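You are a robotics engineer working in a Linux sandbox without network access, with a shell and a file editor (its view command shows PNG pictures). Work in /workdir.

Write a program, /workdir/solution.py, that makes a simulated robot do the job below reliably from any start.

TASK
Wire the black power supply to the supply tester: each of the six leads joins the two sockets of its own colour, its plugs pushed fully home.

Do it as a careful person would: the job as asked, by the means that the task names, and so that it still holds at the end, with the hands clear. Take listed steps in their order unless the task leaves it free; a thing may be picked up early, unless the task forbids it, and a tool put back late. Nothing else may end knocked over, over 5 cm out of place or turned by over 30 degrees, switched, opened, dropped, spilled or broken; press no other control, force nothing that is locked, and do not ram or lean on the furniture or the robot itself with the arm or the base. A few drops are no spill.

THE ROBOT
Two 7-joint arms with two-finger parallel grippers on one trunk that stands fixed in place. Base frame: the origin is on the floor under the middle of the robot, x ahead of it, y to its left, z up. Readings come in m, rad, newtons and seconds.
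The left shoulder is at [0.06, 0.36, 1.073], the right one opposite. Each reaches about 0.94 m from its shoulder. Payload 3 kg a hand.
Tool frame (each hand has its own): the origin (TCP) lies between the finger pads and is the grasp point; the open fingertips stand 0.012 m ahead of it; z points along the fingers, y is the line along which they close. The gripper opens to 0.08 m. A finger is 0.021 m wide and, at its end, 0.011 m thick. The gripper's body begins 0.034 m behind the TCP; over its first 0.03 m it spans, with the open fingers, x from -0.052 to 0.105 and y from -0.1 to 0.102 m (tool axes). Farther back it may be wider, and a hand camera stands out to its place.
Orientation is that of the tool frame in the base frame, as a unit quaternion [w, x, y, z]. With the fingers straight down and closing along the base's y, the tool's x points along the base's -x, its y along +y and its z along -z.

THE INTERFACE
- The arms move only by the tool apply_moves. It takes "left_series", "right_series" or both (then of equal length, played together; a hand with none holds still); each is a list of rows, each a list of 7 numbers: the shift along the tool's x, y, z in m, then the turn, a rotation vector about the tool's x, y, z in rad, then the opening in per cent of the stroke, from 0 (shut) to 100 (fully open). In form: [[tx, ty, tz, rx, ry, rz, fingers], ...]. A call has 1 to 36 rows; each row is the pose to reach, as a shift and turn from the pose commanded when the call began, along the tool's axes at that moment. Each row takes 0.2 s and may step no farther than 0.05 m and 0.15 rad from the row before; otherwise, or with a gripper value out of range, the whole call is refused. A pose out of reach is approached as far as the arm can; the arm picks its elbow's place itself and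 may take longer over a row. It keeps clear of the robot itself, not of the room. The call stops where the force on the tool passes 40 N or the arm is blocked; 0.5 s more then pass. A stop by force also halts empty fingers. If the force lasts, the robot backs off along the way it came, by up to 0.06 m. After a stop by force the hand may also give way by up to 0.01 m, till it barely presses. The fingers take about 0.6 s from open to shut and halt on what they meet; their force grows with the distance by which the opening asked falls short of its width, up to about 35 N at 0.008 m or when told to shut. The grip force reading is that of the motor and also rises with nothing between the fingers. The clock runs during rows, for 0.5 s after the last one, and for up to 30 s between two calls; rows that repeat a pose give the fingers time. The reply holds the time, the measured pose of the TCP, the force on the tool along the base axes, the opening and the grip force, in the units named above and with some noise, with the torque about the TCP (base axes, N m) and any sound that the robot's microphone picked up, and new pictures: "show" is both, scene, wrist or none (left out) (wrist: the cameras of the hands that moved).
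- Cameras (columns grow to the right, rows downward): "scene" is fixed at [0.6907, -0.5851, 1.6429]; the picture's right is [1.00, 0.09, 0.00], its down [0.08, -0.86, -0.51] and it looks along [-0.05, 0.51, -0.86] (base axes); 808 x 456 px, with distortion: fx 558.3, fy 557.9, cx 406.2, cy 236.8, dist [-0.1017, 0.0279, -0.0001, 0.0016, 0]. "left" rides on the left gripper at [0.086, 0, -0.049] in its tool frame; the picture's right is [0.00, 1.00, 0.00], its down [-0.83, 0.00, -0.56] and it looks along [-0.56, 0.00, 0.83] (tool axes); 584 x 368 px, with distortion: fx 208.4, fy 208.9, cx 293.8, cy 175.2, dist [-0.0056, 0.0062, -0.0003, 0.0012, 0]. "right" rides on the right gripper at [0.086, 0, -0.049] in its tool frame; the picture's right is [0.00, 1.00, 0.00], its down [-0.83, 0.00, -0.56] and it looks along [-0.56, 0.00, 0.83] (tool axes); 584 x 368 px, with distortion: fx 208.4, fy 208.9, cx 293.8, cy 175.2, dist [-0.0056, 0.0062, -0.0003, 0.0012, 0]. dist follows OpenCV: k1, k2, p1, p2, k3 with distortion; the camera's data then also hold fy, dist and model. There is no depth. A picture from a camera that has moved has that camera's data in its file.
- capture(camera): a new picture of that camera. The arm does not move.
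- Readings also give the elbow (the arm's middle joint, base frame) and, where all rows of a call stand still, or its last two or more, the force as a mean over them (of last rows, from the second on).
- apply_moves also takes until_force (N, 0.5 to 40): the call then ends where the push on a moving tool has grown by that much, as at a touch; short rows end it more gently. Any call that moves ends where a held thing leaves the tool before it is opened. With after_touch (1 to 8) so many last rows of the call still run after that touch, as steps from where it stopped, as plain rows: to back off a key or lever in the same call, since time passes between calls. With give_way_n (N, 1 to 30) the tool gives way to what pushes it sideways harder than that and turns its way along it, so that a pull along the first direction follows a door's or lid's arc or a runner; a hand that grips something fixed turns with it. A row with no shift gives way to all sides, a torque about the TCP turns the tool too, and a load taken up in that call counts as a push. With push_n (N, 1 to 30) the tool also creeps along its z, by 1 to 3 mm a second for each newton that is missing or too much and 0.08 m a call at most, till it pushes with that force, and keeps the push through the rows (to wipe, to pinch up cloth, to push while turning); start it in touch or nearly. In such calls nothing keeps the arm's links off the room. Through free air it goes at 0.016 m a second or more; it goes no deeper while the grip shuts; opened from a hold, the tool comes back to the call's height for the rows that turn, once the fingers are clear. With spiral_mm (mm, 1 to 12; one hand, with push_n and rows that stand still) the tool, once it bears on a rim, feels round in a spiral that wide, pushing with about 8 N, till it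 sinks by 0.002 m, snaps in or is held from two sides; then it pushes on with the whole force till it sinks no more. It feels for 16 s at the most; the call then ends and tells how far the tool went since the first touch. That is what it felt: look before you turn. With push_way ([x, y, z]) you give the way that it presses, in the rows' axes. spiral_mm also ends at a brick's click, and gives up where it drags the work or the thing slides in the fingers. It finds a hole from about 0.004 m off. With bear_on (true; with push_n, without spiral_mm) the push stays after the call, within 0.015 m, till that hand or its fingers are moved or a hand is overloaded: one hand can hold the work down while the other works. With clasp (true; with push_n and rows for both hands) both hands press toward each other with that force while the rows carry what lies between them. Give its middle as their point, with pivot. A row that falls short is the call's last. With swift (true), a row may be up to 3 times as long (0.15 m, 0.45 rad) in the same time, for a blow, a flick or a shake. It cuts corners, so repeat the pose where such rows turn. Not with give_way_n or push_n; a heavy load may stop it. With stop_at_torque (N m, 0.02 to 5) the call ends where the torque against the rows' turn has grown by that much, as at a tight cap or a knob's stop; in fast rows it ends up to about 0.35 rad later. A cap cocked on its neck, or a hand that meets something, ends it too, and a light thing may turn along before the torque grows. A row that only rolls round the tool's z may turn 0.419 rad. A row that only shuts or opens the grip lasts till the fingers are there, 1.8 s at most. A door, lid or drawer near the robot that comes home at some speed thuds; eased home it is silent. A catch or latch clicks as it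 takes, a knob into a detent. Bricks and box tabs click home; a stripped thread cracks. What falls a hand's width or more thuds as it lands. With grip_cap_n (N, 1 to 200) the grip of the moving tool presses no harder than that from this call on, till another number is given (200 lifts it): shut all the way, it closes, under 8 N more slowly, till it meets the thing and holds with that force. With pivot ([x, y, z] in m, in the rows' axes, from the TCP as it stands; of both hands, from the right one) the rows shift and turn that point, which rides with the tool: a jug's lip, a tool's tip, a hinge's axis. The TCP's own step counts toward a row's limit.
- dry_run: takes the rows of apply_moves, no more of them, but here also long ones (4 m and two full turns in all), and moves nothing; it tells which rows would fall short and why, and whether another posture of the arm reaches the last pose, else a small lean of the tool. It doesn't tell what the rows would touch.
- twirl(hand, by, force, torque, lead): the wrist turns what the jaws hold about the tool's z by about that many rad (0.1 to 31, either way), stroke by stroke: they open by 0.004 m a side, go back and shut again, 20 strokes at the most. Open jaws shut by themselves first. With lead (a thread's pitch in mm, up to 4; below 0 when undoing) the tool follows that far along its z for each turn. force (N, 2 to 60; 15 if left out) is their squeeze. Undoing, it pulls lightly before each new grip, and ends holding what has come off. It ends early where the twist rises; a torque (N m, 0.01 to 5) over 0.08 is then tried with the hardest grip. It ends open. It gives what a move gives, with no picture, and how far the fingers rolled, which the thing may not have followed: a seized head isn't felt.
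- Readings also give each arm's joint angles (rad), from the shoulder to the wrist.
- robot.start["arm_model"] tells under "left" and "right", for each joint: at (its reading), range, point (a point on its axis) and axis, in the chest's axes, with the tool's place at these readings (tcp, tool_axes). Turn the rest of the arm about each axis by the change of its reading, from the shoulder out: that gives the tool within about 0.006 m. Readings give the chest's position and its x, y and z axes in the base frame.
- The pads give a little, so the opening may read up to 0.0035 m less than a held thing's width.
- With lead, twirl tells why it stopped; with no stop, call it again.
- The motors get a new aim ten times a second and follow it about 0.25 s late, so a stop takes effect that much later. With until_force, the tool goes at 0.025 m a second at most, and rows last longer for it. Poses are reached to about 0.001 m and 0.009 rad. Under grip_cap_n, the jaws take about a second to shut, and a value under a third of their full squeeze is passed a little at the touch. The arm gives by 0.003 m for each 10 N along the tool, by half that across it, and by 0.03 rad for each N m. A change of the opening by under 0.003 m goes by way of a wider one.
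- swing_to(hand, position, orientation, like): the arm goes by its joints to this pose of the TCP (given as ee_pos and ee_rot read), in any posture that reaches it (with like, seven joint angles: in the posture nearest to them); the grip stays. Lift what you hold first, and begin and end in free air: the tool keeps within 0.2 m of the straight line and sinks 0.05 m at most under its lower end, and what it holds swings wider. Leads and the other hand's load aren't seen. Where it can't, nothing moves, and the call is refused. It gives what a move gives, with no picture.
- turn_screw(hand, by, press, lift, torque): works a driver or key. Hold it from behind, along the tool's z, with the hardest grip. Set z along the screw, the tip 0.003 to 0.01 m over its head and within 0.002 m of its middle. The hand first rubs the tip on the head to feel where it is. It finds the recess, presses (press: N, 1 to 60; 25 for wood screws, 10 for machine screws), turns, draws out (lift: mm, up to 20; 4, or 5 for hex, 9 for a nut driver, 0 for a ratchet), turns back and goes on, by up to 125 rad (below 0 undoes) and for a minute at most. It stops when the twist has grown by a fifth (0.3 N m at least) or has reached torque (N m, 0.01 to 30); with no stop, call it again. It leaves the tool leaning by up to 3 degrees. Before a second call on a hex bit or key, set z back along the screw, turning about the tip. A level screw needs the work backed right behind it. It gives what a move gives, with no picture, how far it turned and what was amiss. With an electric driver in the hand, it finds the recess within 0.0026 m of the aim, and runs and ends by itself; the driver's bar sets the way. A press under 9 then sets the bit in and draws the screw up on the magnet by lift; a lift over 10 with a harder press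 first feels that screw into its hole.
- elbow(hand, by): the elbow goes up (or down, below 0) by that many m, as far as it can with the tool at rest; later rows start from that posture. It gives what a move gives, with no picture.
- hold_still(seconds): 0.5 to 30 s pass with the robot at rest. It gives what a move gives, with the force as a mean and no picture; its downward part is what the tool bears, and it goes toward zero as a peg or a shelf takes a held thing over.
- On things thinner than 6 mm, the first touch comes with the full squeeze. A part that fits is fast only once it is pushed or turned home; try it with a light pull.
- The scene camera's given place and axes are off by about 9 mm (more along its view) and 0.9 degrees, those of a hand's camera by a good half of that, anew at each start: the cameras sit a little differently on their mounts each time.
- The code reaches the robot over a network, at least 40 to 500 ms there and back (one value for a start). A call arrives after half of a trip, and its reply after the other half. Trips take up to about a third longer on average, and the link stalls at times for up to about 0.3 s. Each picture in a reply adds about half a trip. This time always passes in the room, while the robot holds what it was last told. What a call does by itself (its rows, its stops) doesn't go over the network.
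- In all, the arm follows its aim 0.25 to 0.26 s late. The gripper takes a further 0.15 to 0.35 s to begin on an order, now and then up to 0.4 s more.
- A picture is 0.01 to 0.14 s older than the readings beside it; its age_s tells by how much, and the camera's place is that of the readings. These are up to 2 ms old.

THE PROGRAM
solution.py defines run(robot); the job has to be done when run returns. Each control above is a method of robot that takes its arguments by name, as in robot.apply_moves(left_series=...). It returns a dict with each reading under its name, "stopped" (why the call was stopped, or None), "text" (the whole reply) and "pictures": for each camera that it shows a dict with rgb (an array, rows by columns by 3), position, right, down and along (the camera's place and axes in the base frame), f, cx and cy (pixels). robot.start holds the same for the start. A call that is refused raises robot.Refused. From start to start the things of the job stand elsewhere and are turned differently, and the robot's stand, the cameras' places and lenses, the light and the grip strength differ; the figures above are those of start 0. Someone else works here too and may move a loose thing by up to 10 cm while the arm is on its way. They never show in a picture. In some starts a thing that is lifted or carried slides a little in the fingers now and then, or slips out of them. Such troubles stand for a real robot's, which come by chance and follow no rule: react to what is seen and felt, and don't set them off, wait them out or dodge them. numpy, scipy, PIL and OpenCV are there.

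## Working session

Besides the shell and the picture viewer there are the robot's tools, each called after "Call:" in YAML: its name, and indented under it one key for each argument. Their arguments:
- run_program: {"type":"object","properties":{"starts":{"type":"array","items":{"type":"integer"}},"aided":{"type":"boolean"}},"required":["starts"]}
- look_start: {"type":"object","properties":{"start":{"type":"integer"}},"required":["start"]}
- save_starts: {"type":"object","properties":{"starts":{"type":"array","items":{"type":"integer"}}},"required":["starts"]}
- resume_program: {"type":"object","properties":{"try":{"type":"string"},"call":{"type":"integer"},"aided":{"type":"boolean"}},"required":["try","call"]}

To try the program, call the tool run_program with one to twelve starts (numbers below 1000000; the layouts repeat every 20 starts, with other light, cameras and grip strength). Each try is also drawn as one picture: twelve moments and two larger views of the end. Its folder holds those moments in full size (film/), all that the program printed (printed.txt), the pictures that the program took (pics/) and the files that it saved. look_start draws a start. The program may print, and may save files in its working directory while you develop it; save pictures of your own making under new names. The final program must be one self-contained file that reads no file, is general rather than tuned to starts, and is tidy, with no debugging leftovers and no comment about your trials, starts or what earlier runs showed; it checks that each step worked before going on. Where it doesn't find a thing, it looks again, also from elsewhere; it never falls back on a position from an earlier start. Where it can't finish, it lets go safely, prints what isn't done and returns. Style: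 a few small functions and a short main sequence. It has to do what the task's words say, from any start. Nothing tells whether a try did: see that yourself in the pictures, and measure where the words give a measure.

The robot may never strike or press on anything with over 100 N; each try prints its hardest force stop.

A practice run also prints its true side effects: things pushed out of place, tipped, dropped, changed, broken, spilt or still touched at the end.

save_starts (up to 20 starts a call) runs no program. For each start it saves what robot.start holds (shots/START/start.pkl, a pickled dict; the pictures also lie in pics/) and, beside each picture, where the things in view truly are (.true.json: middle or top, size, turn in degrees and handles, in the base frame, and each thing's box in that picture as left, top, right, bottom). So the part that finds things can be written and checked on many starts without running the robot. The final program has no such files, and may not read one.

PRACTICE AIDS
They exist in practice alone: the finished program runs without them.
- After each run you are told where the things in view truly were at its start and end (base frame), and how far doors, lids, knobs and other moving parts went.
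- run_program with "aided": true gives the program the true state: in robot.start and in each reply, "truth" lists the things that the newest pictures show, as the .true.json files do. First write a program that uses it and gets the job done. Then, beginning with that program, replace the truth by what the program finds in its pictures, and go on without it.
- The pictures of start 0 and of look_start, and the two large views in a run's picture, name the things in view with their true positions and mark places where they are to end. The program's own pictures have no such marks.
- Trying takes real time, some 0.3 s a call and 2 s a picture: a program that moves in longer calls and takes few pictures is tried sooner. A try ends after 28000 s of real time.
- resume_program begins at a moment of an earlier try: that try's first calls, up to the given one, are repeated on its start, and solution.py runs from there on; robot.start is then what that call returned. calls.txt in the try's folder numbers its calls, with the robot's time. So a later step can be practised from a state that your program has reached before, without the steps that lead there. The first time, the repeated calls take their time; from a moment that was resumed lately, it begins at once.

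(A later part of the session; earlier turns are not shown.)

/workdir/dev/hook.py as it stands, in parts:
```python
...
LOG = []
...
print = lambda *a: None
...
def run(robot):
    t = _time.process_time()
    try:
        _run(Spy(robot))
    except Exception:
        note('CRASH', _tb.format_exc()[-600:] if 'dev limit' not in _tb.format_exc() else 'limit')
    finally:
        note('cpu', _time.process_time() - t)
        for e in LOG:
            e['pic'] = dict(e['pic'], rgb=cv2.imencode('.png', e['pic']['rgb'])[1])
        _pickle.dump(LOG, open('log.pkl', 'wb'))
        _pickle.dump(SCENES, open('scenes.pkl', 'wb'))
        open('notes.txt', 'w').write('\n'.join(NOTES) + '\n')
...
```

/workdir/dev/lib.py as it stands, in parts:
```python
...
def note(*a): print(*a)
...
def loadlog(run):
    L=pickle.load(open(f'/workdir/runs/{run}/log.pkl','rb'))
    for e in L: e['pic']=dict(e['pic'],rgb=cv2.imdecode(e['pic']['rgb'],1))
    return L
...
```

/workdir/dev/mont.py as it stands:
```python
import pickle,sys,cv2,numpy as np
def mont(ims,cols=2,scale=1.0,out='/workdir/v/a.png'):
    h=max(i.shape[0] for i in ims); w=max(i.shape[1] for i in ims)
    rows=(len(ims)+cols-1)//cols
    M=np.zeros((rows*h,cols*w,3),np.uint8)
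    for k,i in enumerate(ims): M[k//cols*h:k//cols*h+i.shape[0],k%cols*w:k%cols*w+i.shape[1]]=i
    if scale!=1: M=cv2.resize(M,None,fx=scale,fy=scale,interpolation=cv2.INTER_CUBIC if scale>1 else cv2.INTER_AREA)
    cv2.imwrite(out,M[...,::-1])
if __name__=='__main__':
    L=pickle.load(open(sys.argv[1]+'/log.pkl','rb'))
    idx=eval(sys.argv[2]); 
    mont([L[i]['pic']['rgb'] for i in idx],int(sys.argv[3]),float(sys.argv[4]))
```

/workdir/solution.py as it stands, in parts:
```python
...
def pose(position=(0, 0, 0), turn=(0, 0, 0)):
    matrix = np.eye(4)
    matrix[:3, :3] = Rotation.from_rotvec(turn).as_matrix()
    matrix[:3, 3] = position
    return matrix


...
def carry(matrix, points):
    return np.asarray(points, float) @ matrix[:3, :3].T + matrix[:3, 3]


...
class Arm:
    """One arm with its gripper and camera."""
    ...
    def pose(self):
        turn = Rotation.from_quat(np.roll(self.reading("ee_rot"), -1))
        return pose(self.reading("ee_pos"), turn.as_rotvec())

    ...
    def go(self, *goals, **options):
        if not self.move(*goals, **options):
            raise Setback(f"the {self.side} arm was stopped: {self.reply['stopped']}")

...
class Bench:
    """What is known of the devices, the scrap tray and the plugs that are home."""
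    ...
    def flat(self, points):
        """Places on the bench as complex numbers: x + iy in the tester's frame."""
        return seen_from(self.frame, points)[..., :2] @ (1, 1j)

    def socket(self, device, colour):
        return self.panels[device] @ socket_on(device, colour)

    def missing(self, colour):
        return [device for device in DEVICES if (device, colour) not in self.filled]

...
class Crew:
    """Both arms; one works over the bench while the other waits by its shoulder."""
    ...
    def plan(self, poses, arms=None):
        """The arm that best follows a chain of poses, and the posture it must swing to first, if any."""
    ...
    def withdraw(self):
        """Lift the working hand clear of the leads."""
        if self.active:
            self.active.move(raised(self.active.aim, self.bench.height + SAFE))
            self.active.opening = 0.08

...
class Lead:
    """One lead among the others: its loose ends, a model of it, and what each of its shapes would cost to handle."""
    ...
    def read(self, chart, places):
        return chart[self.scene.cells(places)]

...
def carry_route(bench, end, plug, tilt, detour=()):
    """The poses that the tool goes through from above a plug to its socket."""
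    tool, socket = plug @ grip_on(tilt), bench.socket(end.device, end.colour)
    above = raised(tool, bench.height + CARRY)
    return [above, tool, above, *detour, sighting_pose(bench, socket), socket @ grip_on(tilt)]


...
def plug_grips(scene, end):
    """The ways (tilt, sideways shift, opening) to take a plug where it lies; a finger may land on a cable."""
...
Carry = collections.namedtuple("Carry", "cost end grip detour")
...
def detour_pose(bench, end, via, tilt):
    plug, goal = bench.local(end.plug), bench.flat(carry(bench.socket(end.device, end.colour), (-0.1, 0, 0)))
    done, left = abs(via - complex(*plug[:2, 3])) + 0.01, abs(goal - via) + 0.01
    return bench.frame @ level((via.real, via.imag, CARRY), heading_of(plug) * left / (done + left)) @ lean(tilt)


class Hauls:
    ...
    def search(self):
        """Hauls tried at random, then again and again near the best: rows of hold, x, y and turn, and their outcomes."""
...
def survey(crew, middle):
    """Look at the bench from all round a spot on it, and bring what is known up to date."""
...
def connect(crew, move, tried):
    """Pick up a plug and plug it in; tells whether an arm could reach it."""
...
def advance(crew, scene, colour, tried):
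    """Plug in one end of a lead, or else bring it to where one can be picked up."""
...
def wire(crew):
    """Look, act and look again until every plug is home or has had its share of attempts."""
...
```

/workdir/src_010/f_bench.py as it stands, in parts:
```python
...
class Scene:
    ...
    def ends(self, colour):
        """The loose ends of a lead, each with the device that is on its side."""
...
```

View /workdir/runs/017_start9/film.png

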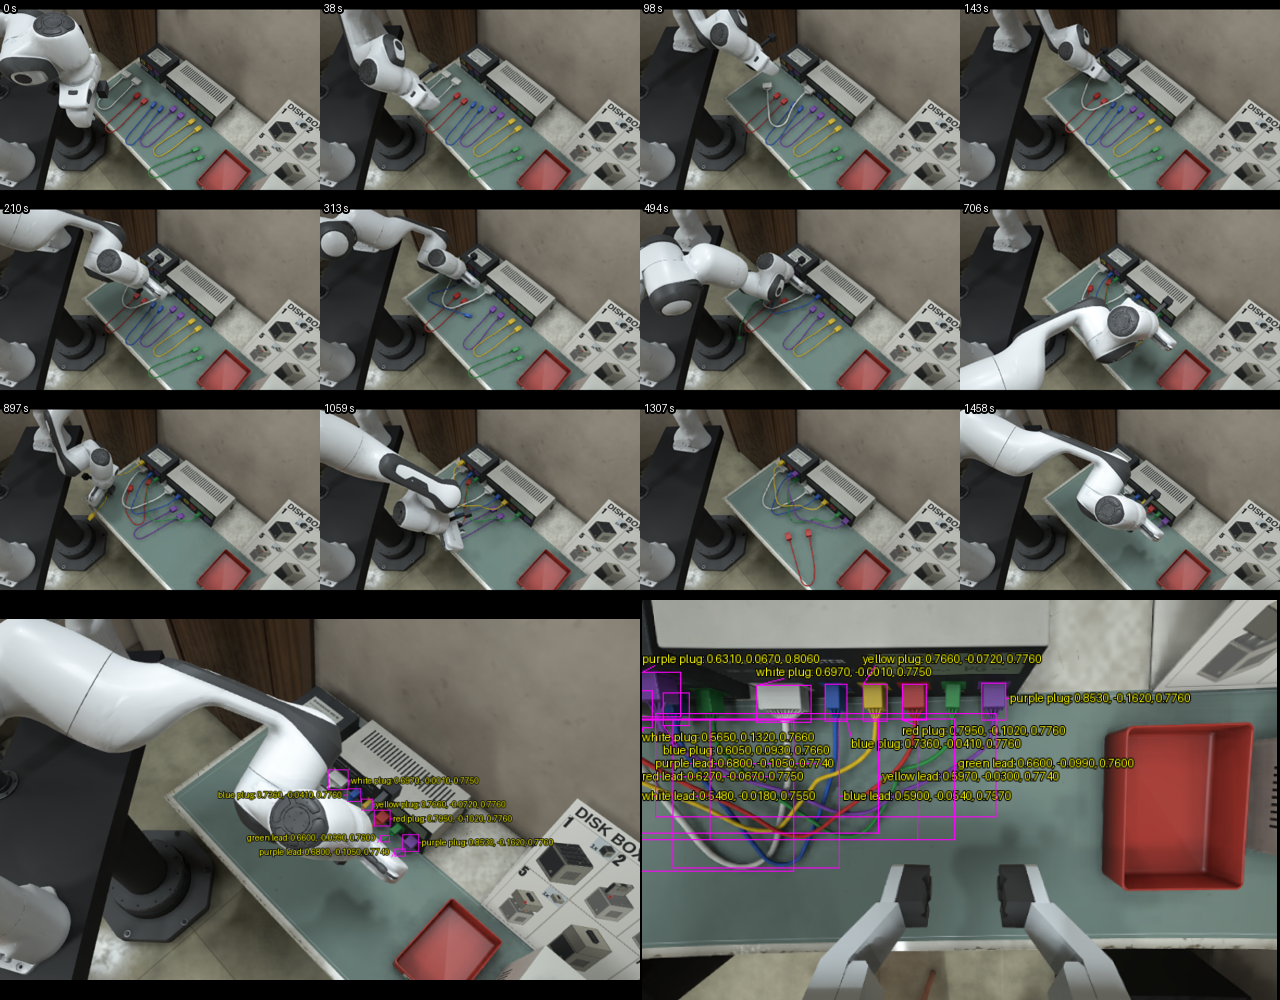

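```bash
cd /workdir; cat dev/x_latch.py; ls dev; grep "mount\|SCENE" runs/017_start9/notes.txt | cut -c1-260 | head -12; grep -n "SURVEY" runs/017_start9/notes.txt | head -8; sed -n 150,165p runs/017_start9/calls.txt | cut -c1-150; ls runs/017_start9 runs/017_start9/pics | head -20
```

```text
def state(arm, bench, tag):
    arm.go(arm.aim, show="both")
    out=[]
    for d,c in sorted(bench.filled):
        so=bench.socket(d,c); P=[t for t in NOW['truth'] if t['name']==c+' plug']
        if not P: continue
        t=min(P,key=lambda t:np.linalg.norm(t['centre']-so[:3,3])); e=seen_from(so,t['centre'])*1000
        out.append('%s%s %.1f,%.1f,%.1f y%.0f t%.0f'%(d[0],c[0],e[0]+12.5,e[1],e[2],(t['yaw']+90-np.degrees(heading_of(so))+180)%360-180,t['tilt']-90))
    note('STATE',tag,' | '.join(out))
def reseat(crew,d,c):
    bench=crew.bench; so=bench.socket(d,c); tool=so@shift(-.002,.002*(c=='white' and d=='tester'))@grip_on(30)
    arm=crew.approach([raised(tool,bench.height+CARRY),tool])
    w=pinch(arm,tool,WIDTH[c]+.017,.004); state(arm,bench,'gripped %.4f'%w)
    l=push(arm,so,24 if c=='white' else 18); note('REPUSH',d,c,l,vector_of(between(tool,arm.pose)),arm.reading('ft_force')@so[:3,:3])
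    state(arm,bench,'pushed')
    if not l:
        arm.move(pose(0.008*so[:3,0])@arm.aim,stride=.002,rest=5); note('AGAIN',arm.reply.get('heard'),vector_of(between(tool,arm.pose)),arm.reading('ft_force')@so[:3,:3]); state(arm,bench,'again')
        arm.move(pose(-0.002*so[:3,0])@arm.pose)
    v=[t for t in NOW['truth'] if t['name']=='blue plug']
    release(arm,.003,raised(pose(-.008*so[:3,0])@arm.aim,bench.height+SAFE)); state(arm,bench,'after')
def press(crew,d,c,back,depths):
    bench=crew.bench; so=bench.socket(d,c); tool=so@shift(-back,0,.016)@lean(30)@shift(z=-.004)
    arm=crew.approach([raised(tool,bench.height+CARRY),tool]); arm.grip(0); arm.go(shift(z=.01)@tool)
    for z in depths:
        arm.move(shift(z=-z)@tool,stride=.004,rest=3); f=arm.reading('ft_force')@so[:3,:3]
        state(arm,bench,'down %s %.3f %s'%(c,z,f.round(1)))
        arm.move(shift(z=.012)@tool,rest=3); state(arm,bench,'   up')
    arm.move(raised(arm.aim,bench.height+SAFE))
def run(robot):
    crew=Crew.__new__(Crew); crew.arms=[Arm(robot,s) for s in ('left','right')]
    crew.bench=bench=Bench(None); bench.panels=PANELS; bench.filled=FILLED
    for a in crew.arms: a.calibrated=True; a.mount[:]={'right': [-0.0043, 0.0045, -0.0168, -0.0019, -0.0026, -0.0024], 'left': [0.0034, 0.0018, 0.0015, 0.0017, -0.0034, -0.0096]}[a.side]
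    crew.active=min(crew.arms,key=lambda a:a.pose[2,3])
    state(crew.active,bench,'begin')
    for d,c in (('tester','white'),('supply','white'),('tester','blue')):
        bench.track(crew.approach([sighting_pose(bench,bench.socket(d,c))]).look(),d)
        if c=='blue': press(crew,'tester','blue',.036,(.012,))
        so=bench.socket(d,c); tool=so@shift(-.002*(d=='tester'),.002*(c=='white' and d=='tester'))@grip_on(30)
        arm=crew.approach([raised(tool,bench.height+CARRY),tool])
        w=pinch(arm,tool,WIDTH[c]+.017,.004); state(arm,bench,'gripped %.4f'%w); t0=arm.pose; log=[]
        for k in range(9):
            arm.move(pose(-.0015*so[:3,0])@arm.aim,rest=2); log.append('%.1f:%.1f%s'%(((arm.pose-t0)[:3,3]@so[:3,0])*1000,arm.reading('ft_force')@so[:3,0],arm.reply.get('heard') or ''))
        note('PULL',d,c,*log); state(arm,bench,'pulled')
        arm.move(pose(-.015*so[:3,0])@arm.aim)
        held=between(tool,so@shift(-.002*(d=='tester'),.002*(c=='white' and d=='tester')))
        plug_in(arm,bench,End(c,d,None,None),held); state(arm,bench,'again')
        for _ in range(2): robot.hold_still(seconds=30); state(arm,bench,'later')
PANELS={k:np.array(v) for k,v in {'tester': [[0.7126278312517212, -0.7015422824929851, 0.0, 0.700412184195905], [0.7015422824929853, 0.7126278312517217, 0.0, -0.12989096679101067], [0.0, 0.0, 0.9999999999999996, 0.7399971604340857], [0.0, 0.0, 0.0, 1.0]], 'supply': [[0.7074950707019753, -0.7067182783347311, 0.0, 0.5266150388300843], [0.7067182783347316, 0.707495070701975, 0.0, 0.04948360396195198], [0.0, 0.0, 0.9999999999999993, 0.7399971604340857], [0.0, 0.0, 0.0, 1.0]]}.items()}
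FILLED={('supply', 'white'), ('tester', 'white'), ('tester', 'blue'), ('supply', 'blue')}
base.py
cache.py
cam.py
cmp.py
e1.py
e2.py
e3.py
e4.py
e5.py
hook.py
kin.py
lib.py
m1.py
m2.py
m3.py
m4.py
m5.py
mk
mont.py
n
panels.pkl
pl.py
rod1.py
rod2.py
rod3.py
s
sc.py
show.py
t1.py
t10.py
t11.py
t12.py
t13.py
t14.py
t15.py
t16.py
t17.py
t18.py
t19.py
t2.py
t20.py
t21.py
t22.py
t23.py
t24.py
t3.py
t30.py
t31.py
t32.py
t33.py
t34.py
t35.py
t4.py
t5.py
t6.py
t7.py
t8.py
t9.py
x_latch.py
[14 22 v7] mount left 5 [ 0.0061 -0.0036  0.0002 -0.0072  0.0003  0.0038] 0.1885 [array([ 0.7844, -0.0732,  0.7407,  0.7723]), array([0.6041, 0.1094, 0.7407, 0.7867])]
[25 45 v12] SCENE 0 7913
[56 108 v19] SCENE 1 7785
[94 190 v26] mount right 5 [ 0.0011  0.0019  0.0017  0.0005 -0.0091  0.0025] 0.2064 [array([ 0.7836, -0.0726,  0.7407,  0.7672]), array([0.6046, 0.1102, 0.7407, 0.787 ])]
[107 219 v31] SCENE 2 8383
[133 266 v37] SCENE 3 8048
[166 338 v44] SCENE 4 8538
[201 413 v51] SCENE 5 7005
[236 519 v58] SCENE 6 6336
[267 578 v64] SCENE 7 8157
[293 625 v70] SCENE 8 8538
[328 697 v77] SCENE 9 7316
8:[25 45 v12] SURVEY 0.15 0.15 1.0 left
36:[56 108 v19] SURVEY 0.1776 0.2 1.0 left
64:[107 219 v31] SURVEY 0.048 0.05 1.0 right
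82:[133 266 v37] SURVEY 0.0468 0.05 1.0 right
110:[166 338 v44] SURVEY 0.0288 0.05 1.0 right
132:[201 413 v51] SURVEY -0.0924 -0.1 1.0 right
160:[236 519 v58] SURVEY -0.0936 -0.1 1.0 right
173:[267 578 v64] SURVEY 0.1344 0.15 1.0 left
150 314.9 s apply_moves
151 318.7 s apply_moves
152 320.4 s apply_moves
153 322.3 s apply_moves
154 323.9 s apply_moves
155 326.3 s swing_to
156 327.6 s apply_moves
157 328.4 s apply_moves
158 329.3 s apply_moves
159 330.6 s apply_moves
160 331.4 s apply_moves
161 332.9 s apply_moves
162 333.8 s apply_moves
163 335.3 s apply_moves
164 336.1 s apply_moves
165 337.5 s apply_moves
runs/017_start9:
calls.txt
film.png
notes.txt
printed.txt
scenes.pkl
solution.pyls: cannot access 'runs/017_start9/pics': No such file or directory
```

```bash
cd /workdir; python3 - <<'E'
s=open('dev/hook.py').read()
s=s.replace("""        _pickle.dump(LOG, open('log.pkl', 'wb'))
""","""        for k in range(0, len(LOG), 60):
            _pickle.dump(LOG[k:k + 60], open('log%02d.pkl' % (k // 60), 'wb'))
""")
open('dev/hook.py','w').write(s)
s=open('dev/lib.py').read()
s=s.replace("""    L=pickle.load(open(f'/workdir/runs/{run}/log.pkl','rb'))
""","""    L=[e for f in sorted(glob.glob(f'/workdir/runs/{run}/log*.pkl')) for e in pickle.load(open(f,'rb'))]
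""")
open('dev/lib.py','w').write(s)
E
cat > dev/rs <<'E'
#!/usr/bin/env python3
# dev/rs RUN scene [extra.py]: build solution.py that goes on from that scene; prints the call to resume at
import sys,re,pickle,subprocess,numpy as np
run,k=sys.argv[1],int(sys.argv[2]); S=pickle.load(open(f'/workdir/runs/{run}/scenes.pkl','rb'))[k]
mounts=dict(S.get('mounts',{}))
for l in open(f'/workdir/runs/{run}/notes.txt'):
    m=re.search(r'mount (\w+) \d+ \[([^\]]*)\]',l)
    if m: mounts[m[1]]=[float(x) for x in m[2].split()]
    if f' SCENE {k} ' in l: call=int(l[1:].split()[0]); break
open('/tmp/rs.py','w').write(f'''
def resumed(robot):
    crew=Crew.__new__(Crew); crew.arms=[Arm(robot,s) for s in ('left','right')]
    crew.bench=bench=Bench(None); bench.panels={{k:np.array(v) for k,v in { {k:v.tolist() for k,v in S['panels'].items()} }.items()}}
    bench.filled=set({sorted(S['filled'])}); bench.tray=[(np.array(f),s) for f,s in {[(f.tolist(),tuple(map(float,s))) for f,s in S['tray']]}]
    for a in crew.arms:
        if a.side in {mounts}: a.calibrated=True; a.mount[:]={mounts}[a.side]; note('mount',a.side,0,a.mount)
    crew.active=min(crew.arms,key=lambda a:a.pose[2,3])
    return crew
def run(robot):
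    crew=resumed(robot); wire(crew); crew.withdraw(); note('DONE',len(crew.bench.filled))
''')
subprocess.run(['/workdir/dev/mk','/tmp/rs.py']+sys.argv[3:]); print('resume at call',call)
E
chmod +x dev/rs
cat > dev/x_swap.py <<'E'
def swapped(crew, scene, colour):
    lead = Lead(scene, colour)
    if len(lead.ends) == 2:
        end = lead.ends[0]._replace(device="tester")
    else:
        end = lead.ends[0]
    grips = [g for g in plug_grips(scene, end) if crew.plan(carry_route(crew.bench, end, end.plug, g[0]))]
    if not grips:
        return advance(crew, scene, colour, [])
    via = crew.bench.flat(carry(crew.bench.socket(end.device, colour), (-0.1, 0, 0)))
    if len(lead.ends) == 2: via = complex(-0.14, 0.05)
    connect(crew, Carry(0, end, grips[0], [detour_pose(crew.bench, end, via, grips[0][0])]), [])
def run(robot):
    crew = resumed(robot)
    for colour in ("green", "yellow", "purple"):
        for k in range(4):
            if crew.bench.missing(colour):
                try:
                    scene = survey(crew, -0.05)
                    crew.active.go(crew.active.aim, show="scene")
                    swapped(crew, scene, colour)
                except Setback as e:
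                    note("SETBACK", e); crew.withdraw()
    survey(crew, 0.1)
E
dev/rs 017_start9 5 dev/x_swap.py
```

```text
resume at call 201
```

Call:
resume_program:
  try: "017_start9"
  call: 201
  aided: true

```text
start 9: the program ran to its end; ended at 1085 s after 287 calls; force stops 0; side effects: none; picture: runs/018_start9/film.png
truly, at the start (base frame, m): white lead middle [0.429, -0.012, 0.744]; white plug middle [0.48, 0.106, 0.747], turned -39.0 degrees; white plug middle [0.534, 0.063, 0.747], turned -39.0 degrees; red lead middle [0.483, -0.129, 0.743]; red plug middle [0.544, -0.02, 0.747], turned -40.0 degrees; red plug middle [0.58, -0.05, 0.747], turned -40.0 degrees; blue lead middle [0.572, -0.181, 0.743]; blue plug middle [0.624, -0.069, 0.747], turned -34.0 degrees; blue plug middle [0.657, -0.091, 0.747], turned -34.0 degrees; purple lead middle [0.646, -0.195, 0.743]; purple plug middle [0.715, -0.091, 0.747], turned -44.0 degrees; purple plug middle [0.749, -0.124, 0.747], turned -44.0 degrees; yellow lead middle [0.71, -0.244, 0.743]; yellow plug middle [0.795, -0.153, 0.747], turned -53.0 degrees; yellow plug middle [0.821, -0.188, 0.747], turned -53.0 degrees; green lead middle [0.701, -0.347, 0.743]
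truly, at the end (base frame, m): white lead middle [0.548, -0.019, 0.759]; white plug middle [0.565, 0.132, 0.766], turned -43.0 degrees; white plug middle [0.697, -0.001, 0.776], turned -46.0 degrees; red lead middle [0.482, -0.128, 0.743]; red plug middle [0.544, -0.02, 0.747], turned -40.0 degrees; red plug middle [0.58, -0.05, 0.747], turned -40.0 degrees; blue lead middle [0.588, -0.052, 0.76]; blue plug middle [0.605, 0.093, 0.766], turned -44.0 degrees; blue plug middle [0.736, -0.041, 0.776], turned -49.0 degrees; purple lead middle [0.684, -0.099, 0.775]; purple plug middle [0.854, -0.163, 0.776], turned -47.0 degrees; purple plug middle [0.63, 0.067, 0.806], turned -45.0 degrees; yellow lead middle [0.604, -0.035, 0.779]; yellow plug middle [0.766, -0.072, 0.776], turned -47.0 degrees; yellow plug middle [0.563, 0.135, 0.806], turned -44.0 degrees; green lead middle [0.678, -0.08, 0.765]
```

```bash
cd /workdir; dev/s 018_start9 135; grep "sight\|ready\|hold" runs/018_start9/notes.txt | cut -c1-170; ls runs/018_start9; cat dev/show.py
```

```text
s0 v4] PICK green tester 0 [-.117 -.168 -.348] 30 .026 via [-.14 .05] OK [-.001 -.000 .000
s1 v11] PICK green supply 0 [-.119 -.208 -1.1 ] 30 .028 via [-.101 .201] OK [-.002 -.001 .000
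s2 v18] HAUL yellow tester 15 .348 [-.149 -.098 -.075] to [-.275 -.151 -.495] lift .012
s3 v24] PICK yellow tester 0 [-.123 -.077 -.058] 30 .032 via [-.14 .05] OK [-.001 -.000 .000
s4 v31] PICK yellow supply 0 [-.179 -.176 -1.435] 30 .032 via [-.103 .302] OK [-.002 -.000 .000
s5 v38] HAUL purple tester 23 .171 [-.222 -.025 .001] to [-.276 -.134 .176] lift .012
s6 v44] PICK purple tester 0 [-.136 .004 .512] 30 .035 via [-.14 .05] OK [-.001 -.000 .000
s7 v51] HAUL purple supply 21 .761 [-.145 -.158 .196] to [-.241 -.034 -1.975] lift .012
s8 v57] PICK purple supply 0 [-.244 -.199 -1.784] 30 .035 via [-.101 .206] OK [-.002 -.000 .000
s9 v64] cpu 102.643
[26 472 v6] sight [ 0.5  0.2 -0.3] 0.0144
[26 472 v6] hold 0.8364 [-0.3 -0.  -3.8] [-0.1  0.2 -0.4] 
[28 481 v6] ready [-0.0127  0.      0.     -0.0038 -0.0004 -0.0015] [ 0.5  0.2 -0.7]
[54 547 v13] sight [-0.1  0.4 -0.8] 0.0147
[54 547 v13] hold 0.6316 [ 1.8  0.2 -2.2] [-0.1  1.5 -0.2] 
[59 559 v13] ready [-0.0126 -0.0005  0.0001 -0.0022 -0.0074 -0.0025] [-0.3 -0.4  0.4]
[113 679 v26] sight [ 0.1 -0.7 -0.6] 0.0187
[113 679 v26] hold 0.6897 [ 0.2  0.5 -0. ] [-0.2 -7.7  0.8] err [-1.3 -0.3  0.7] -0 tilt 92
[118 691 v26] ready [-0.0125  0.0001  0.0009 -0.0017  0.0009  0.0008] [ 0.2 -0.4 -0.1]
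[144 759 v33] sight [0.1 0.1 0. ] 0.0188
[144 759 v33] hold 0.7 [ 1.7  0.8 -1.3] [ 0.3 -2.7 -0.2] err [-2.4 -0.6  1.5] -0 tilt 92
[149 770 v33] ready [-0.0124 -0.0004 -0.0004  0.0008  0.0039  0.0015] [ 0.1 -0.3  0.6]
[205 891 v46] sight [0.1 0.1 0. ] 0.0225
[205 891 v46] hold 0.7193 [-1.1  0.1 -2.4] [-0.  -6.6  0.6] err [-1.1 -0.6  1. ] -1 tilt 92
[210 902 v46] ready [-0.0129 -0.0007 -0.0004  0.0002 -0.0046  0.0009] [ 0.1 -0.2 -1.1]
[266 1046 v59] sight [0.4 0.1 0.7] 0.0224
[266 1046 v59] hold 0.9091 [ 0.8  0.4 -0.1] [  0.4 -10.2   0.5] err [-1.8 -0.3  1.3] -0 tilt 92
[271 1056 v59] ready [-0.0122  0.0004 -0.0001 -0.0019  0.0076  0.0024] [ 0.8 -0.2  0.3]
calls.txt
film
film.png
log00.pkl
log01.pkl
notes.txt
pics
printed.txt
scenes.pkl
solution.py
from lib import *
L=loadlog(sys.argv[1]); idx=eval(sys.argv[2]); ims=[]
for i in idx:
    im=L[i]['pic']['rgb'].copy(); cv2.putText(im,'v%d c%s'%(i,L[i]['call']),(5,20),0,0.6,(0,255,255),2); ims.append(im)
    if len(sys.argv)>5: ims.append(labimg(view_of(L[i])))
mont(ims,int(sys.argv[3]),float(sys.argv[4]))
```

View /workdir/runs/018_start9/film.png

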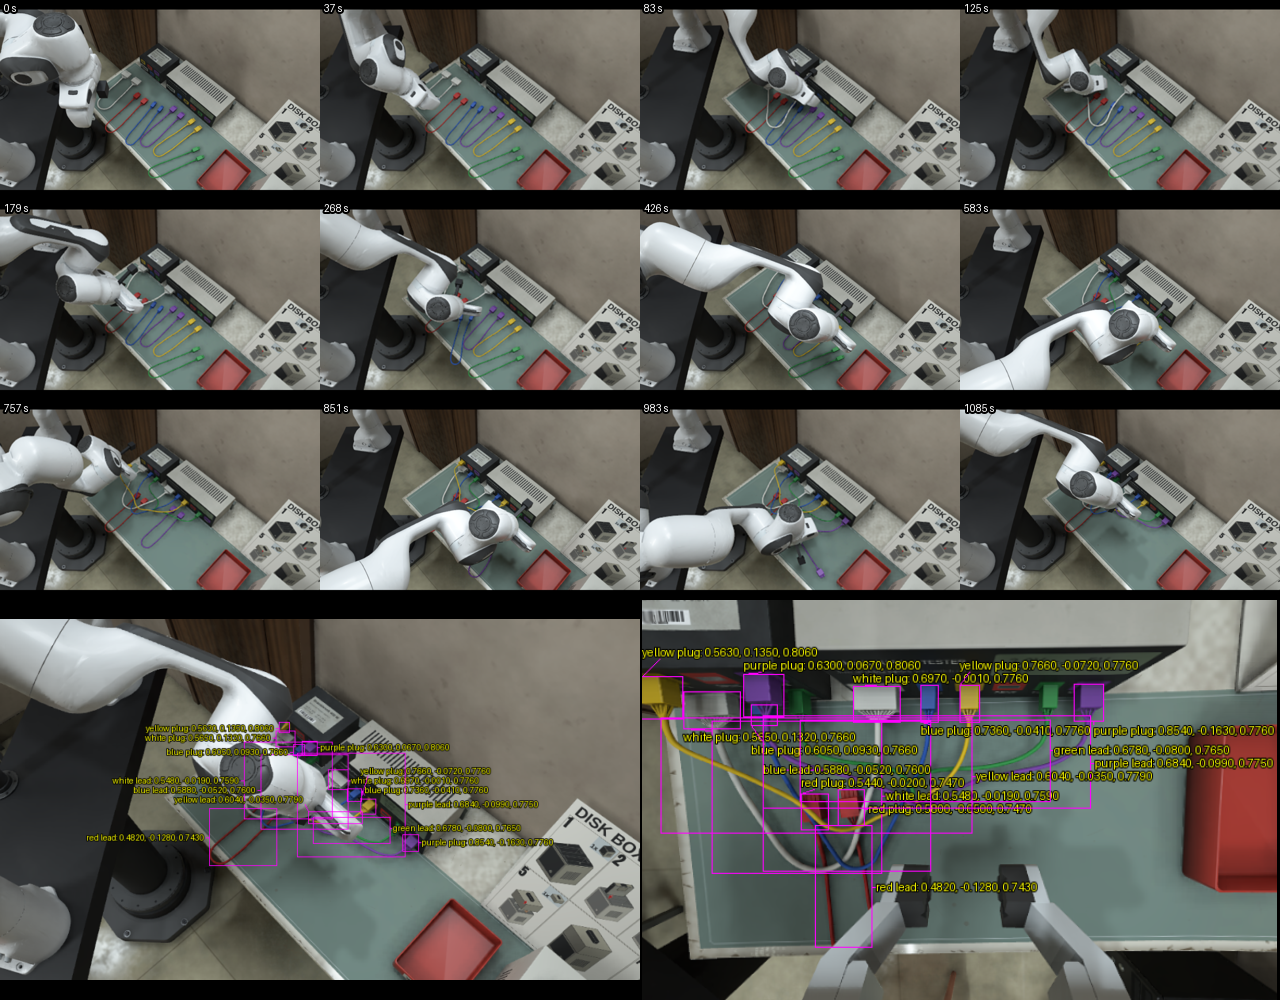

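```bash
cd /workdir; cp -r src src_017; grep "hold " runs/017_start5/notes.txt | cut -c1-150 | tail -9; grep "hold " runs/017_start19/notes.txt | cut -c1-150 | tail -5; cat runs/01[017]_*/notes.txt | grep "\] hold " | awk '{print $5}' | sort -n | awk '{a[NR]=$1}END{print NR, a[1],a[2],a[3],a[5],a[8],a[12],a[int(NR/4)],a[int(NR/2)]}'; cat dev/pl.py dev/cmp.py dev/t30.py
```

```text
[602 1323 v132] hold 0.6571 [-0.8 -0.  10.5] [ 0.  -3.  -0.5] err [-1.9  0.5  6.5] 1 tilt 132
[613 1364 v133] hold 0.6857 [ 0.4 -0.3 -0.1] [ 0.  -2.3 -0.4] err [-3.2 -0.1 17.8] 1 tilt 131
[675 1518 v146] hold 0.898 [-0.   0.7  3.3] [ -0.3 -17.7   0.4] err [-2.  -0.1 -2.3] 1 tilt 109
[686 1554 v147] hold 0.7347 [1.4 0.1 4.8] [-0.   1.1 -0. ] err [-1.6  0.3  2.5] -0 tilt 110
[752 1708 v160] hold 0.8537 [-0.9  0.5  5.4] [ -0.5 -22.4   0.8] err [-1.2  0.1 -2.9] -0 tilt 113
[763 1741 v161] hold 0.6857 [1.3 0.1 5.8] [-0.  -1.8 -0.2] err [-1.4 -0.2  4.8] -0 tilt 113
[800 1832 v168] hold 0.8696 [-1.7  1.2  2.7] [ -0.3 -17.3   1.4] err [ 0.  -0.2 -3.4] -1 tilt 105
[809 1865 v169] hold 0.8095 [1.4 0.2 7.2] [0.1 0.9 0.2] err [-1.8 -0.6  1.2] -0 tilt 106
[877 2071 v182] hold 0.8846 [-1.7  0.2 -1.6] [-0.  -3.4  0.4] err [ 0.7 -0.1  1.2] -0 tilt 87
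[499 1085 v116] hold 0.8421 [ 0.3 -0.1  0.4] [ -0.4 -11.1  -0.4] err [-1.7  0.1  1.8] -0 tilt 92
[534 1154 v123] hold 0.4355 [ 0.7 -0.1 -4.8] [-0.1  0.5 -0.2] err [-1.9  0.5 -0.7] 1 tilt 82
[572 1228 v130] hold 0.3559 [-1.8  0.1 -2.8] [0.1 0.6 0. ] err [ 0.4 -0.  -1.5] 0 tilt 82
[722 1598 v169] hold 0.8947 [ 0.8  0.  -0.6] [ 0.1 -5.2  0.1] err [-2.   0.2  1.1] -0 tilt 92
[757 1666 v176] hold 0.8113 [-1.9 -0.2 -1.6] [-0.3 -3.3  0. ] err [0.3 0.6 1.1] 0 tilt 92
225 0.3261 0.3559 0.375 0.4727 0.6111 0.6437 0.7558 0.8
# pl.py RUN:scene[:colour] ... draws the planner's choice
from lib import *
import lib,re
lib.note=lambda *a: None
ims=[];Ls={}
for a in sys.argv[1:]:
    run,k,*c=a.split(':'); run=run if '_' in run else '011_start'+run; k=int(k)
    if run not in Ls: Ls={run:loadlog(run)}
    crew,scene=load_scene(run,k,Ls[run])
    if not c:
        txt=open(f'/workdir/runs/{run}/notes.txt').read(); c=[re.search(r'SCENE %d .*?ENDS (\w+)'%k,txt,re.S)[1]]
    t=time.time(); lead=Lead(scene,c[0]); t1=time.time()
    print(a,c[0],'carries',[(o.end.device,float(round(o.cost,3))) for o in carry_options(crew,lead,[])[::4]],[''.join('.#'[int(x)] for x in e.covered) if e.covered.any() else '' for e in lead.ends],end=' ')
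    t2=time.time()
    try: move=next(moves(crew,lead,[]),None)
    except Setback as e: move=None; print(e)
    print(type(move).__name__,move and round(move.cost,3),getattr(move,'k',''),'t %.1f %.1f'%(t1-t,time.time()-t2))
    im=draw_plan(crew,lead,move); cv2.putText(im,a,(5,20),0,0.6,(0,255,255),2); ims.append(im)
mont(ims,2,1.0)
# predicted against actual plug places after each haul
from lib import *
import re
for run in sys.argv[1:]:
    S=pickle.load(open(f'/workdir/runs/{run}/scenes.pkl','rb')); txt=open(f'/workdir/runs/{run}/notes.txt').read()
    parts=re.split(r'SCENE \d+',txt)[1:]; print(run)
    for k,(s,nxt) in enumerate(zip(S,parts[1:])):
        m=s.get('move')
        if not m or m['kind']!='Haul': continue
        z=Rod.nodes(Rod,m['shape']); e=re.search(r'ENDS (\w+) (.*)',nxt)
        if not e or e[1]!=m['end'][0]: continue
        out=[]
        for d,seen,p,cov in eval(e[2]):
            q=z[0] if d=='supply' else z[-1]
            out.append('%s%s (%.2f,%.2f) err(%.0f,%.0f)%s'%(d[0],'' if seen else '?',q.real,q.imag,100*(p[0]-q.real),100*(p[1]-q.imag),' #' if '#' in cov else ''))
        print(' ',k,e[1][0],'k',m['k'],'minx %.2f'%z.real.min(),' '.join(out),'->',(S[k+1].get('move') or {}).get('kind'))
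from lib import *
for run in sys.argv[1:]:
    L=pickle.load(open(f'/workdir/runs/{run}/log.pkl','rb')); T={}
    S=pickle.load(open(f'/workdir/runs/{run}/scenes.pkl','rb'))[-1]
    if run==sys.argv[1]: print([ (t['name'],) for t in L[S['views'][1]]['truth']], L[S['views'][1]]['truth'][0])
    tr=L[S['views'][1]]['truth']; out=[]
    for d,c in sorted(S['filled']):
        so=S['panels'][d]@socket_on(d,c); P=[t for t in tr if t['name']==c+' plug']
        if not P: continue
        t=min(P,key=lambda t:np.linalg.norm(t['centre']-so[:3,3])); e=seen_from(so,t['centre'])*1000
        out.append('%s%s %.1f,%.1f,%.1f y%.0f t%.0f'%(d[0],c[0],e[0]+12.5,e[1],e[2],(t['yaw']+90-np.degrees(heading_of(so))+180)%360-180,t['tilt']))
    print(run[9:],' | '.join(out))
```

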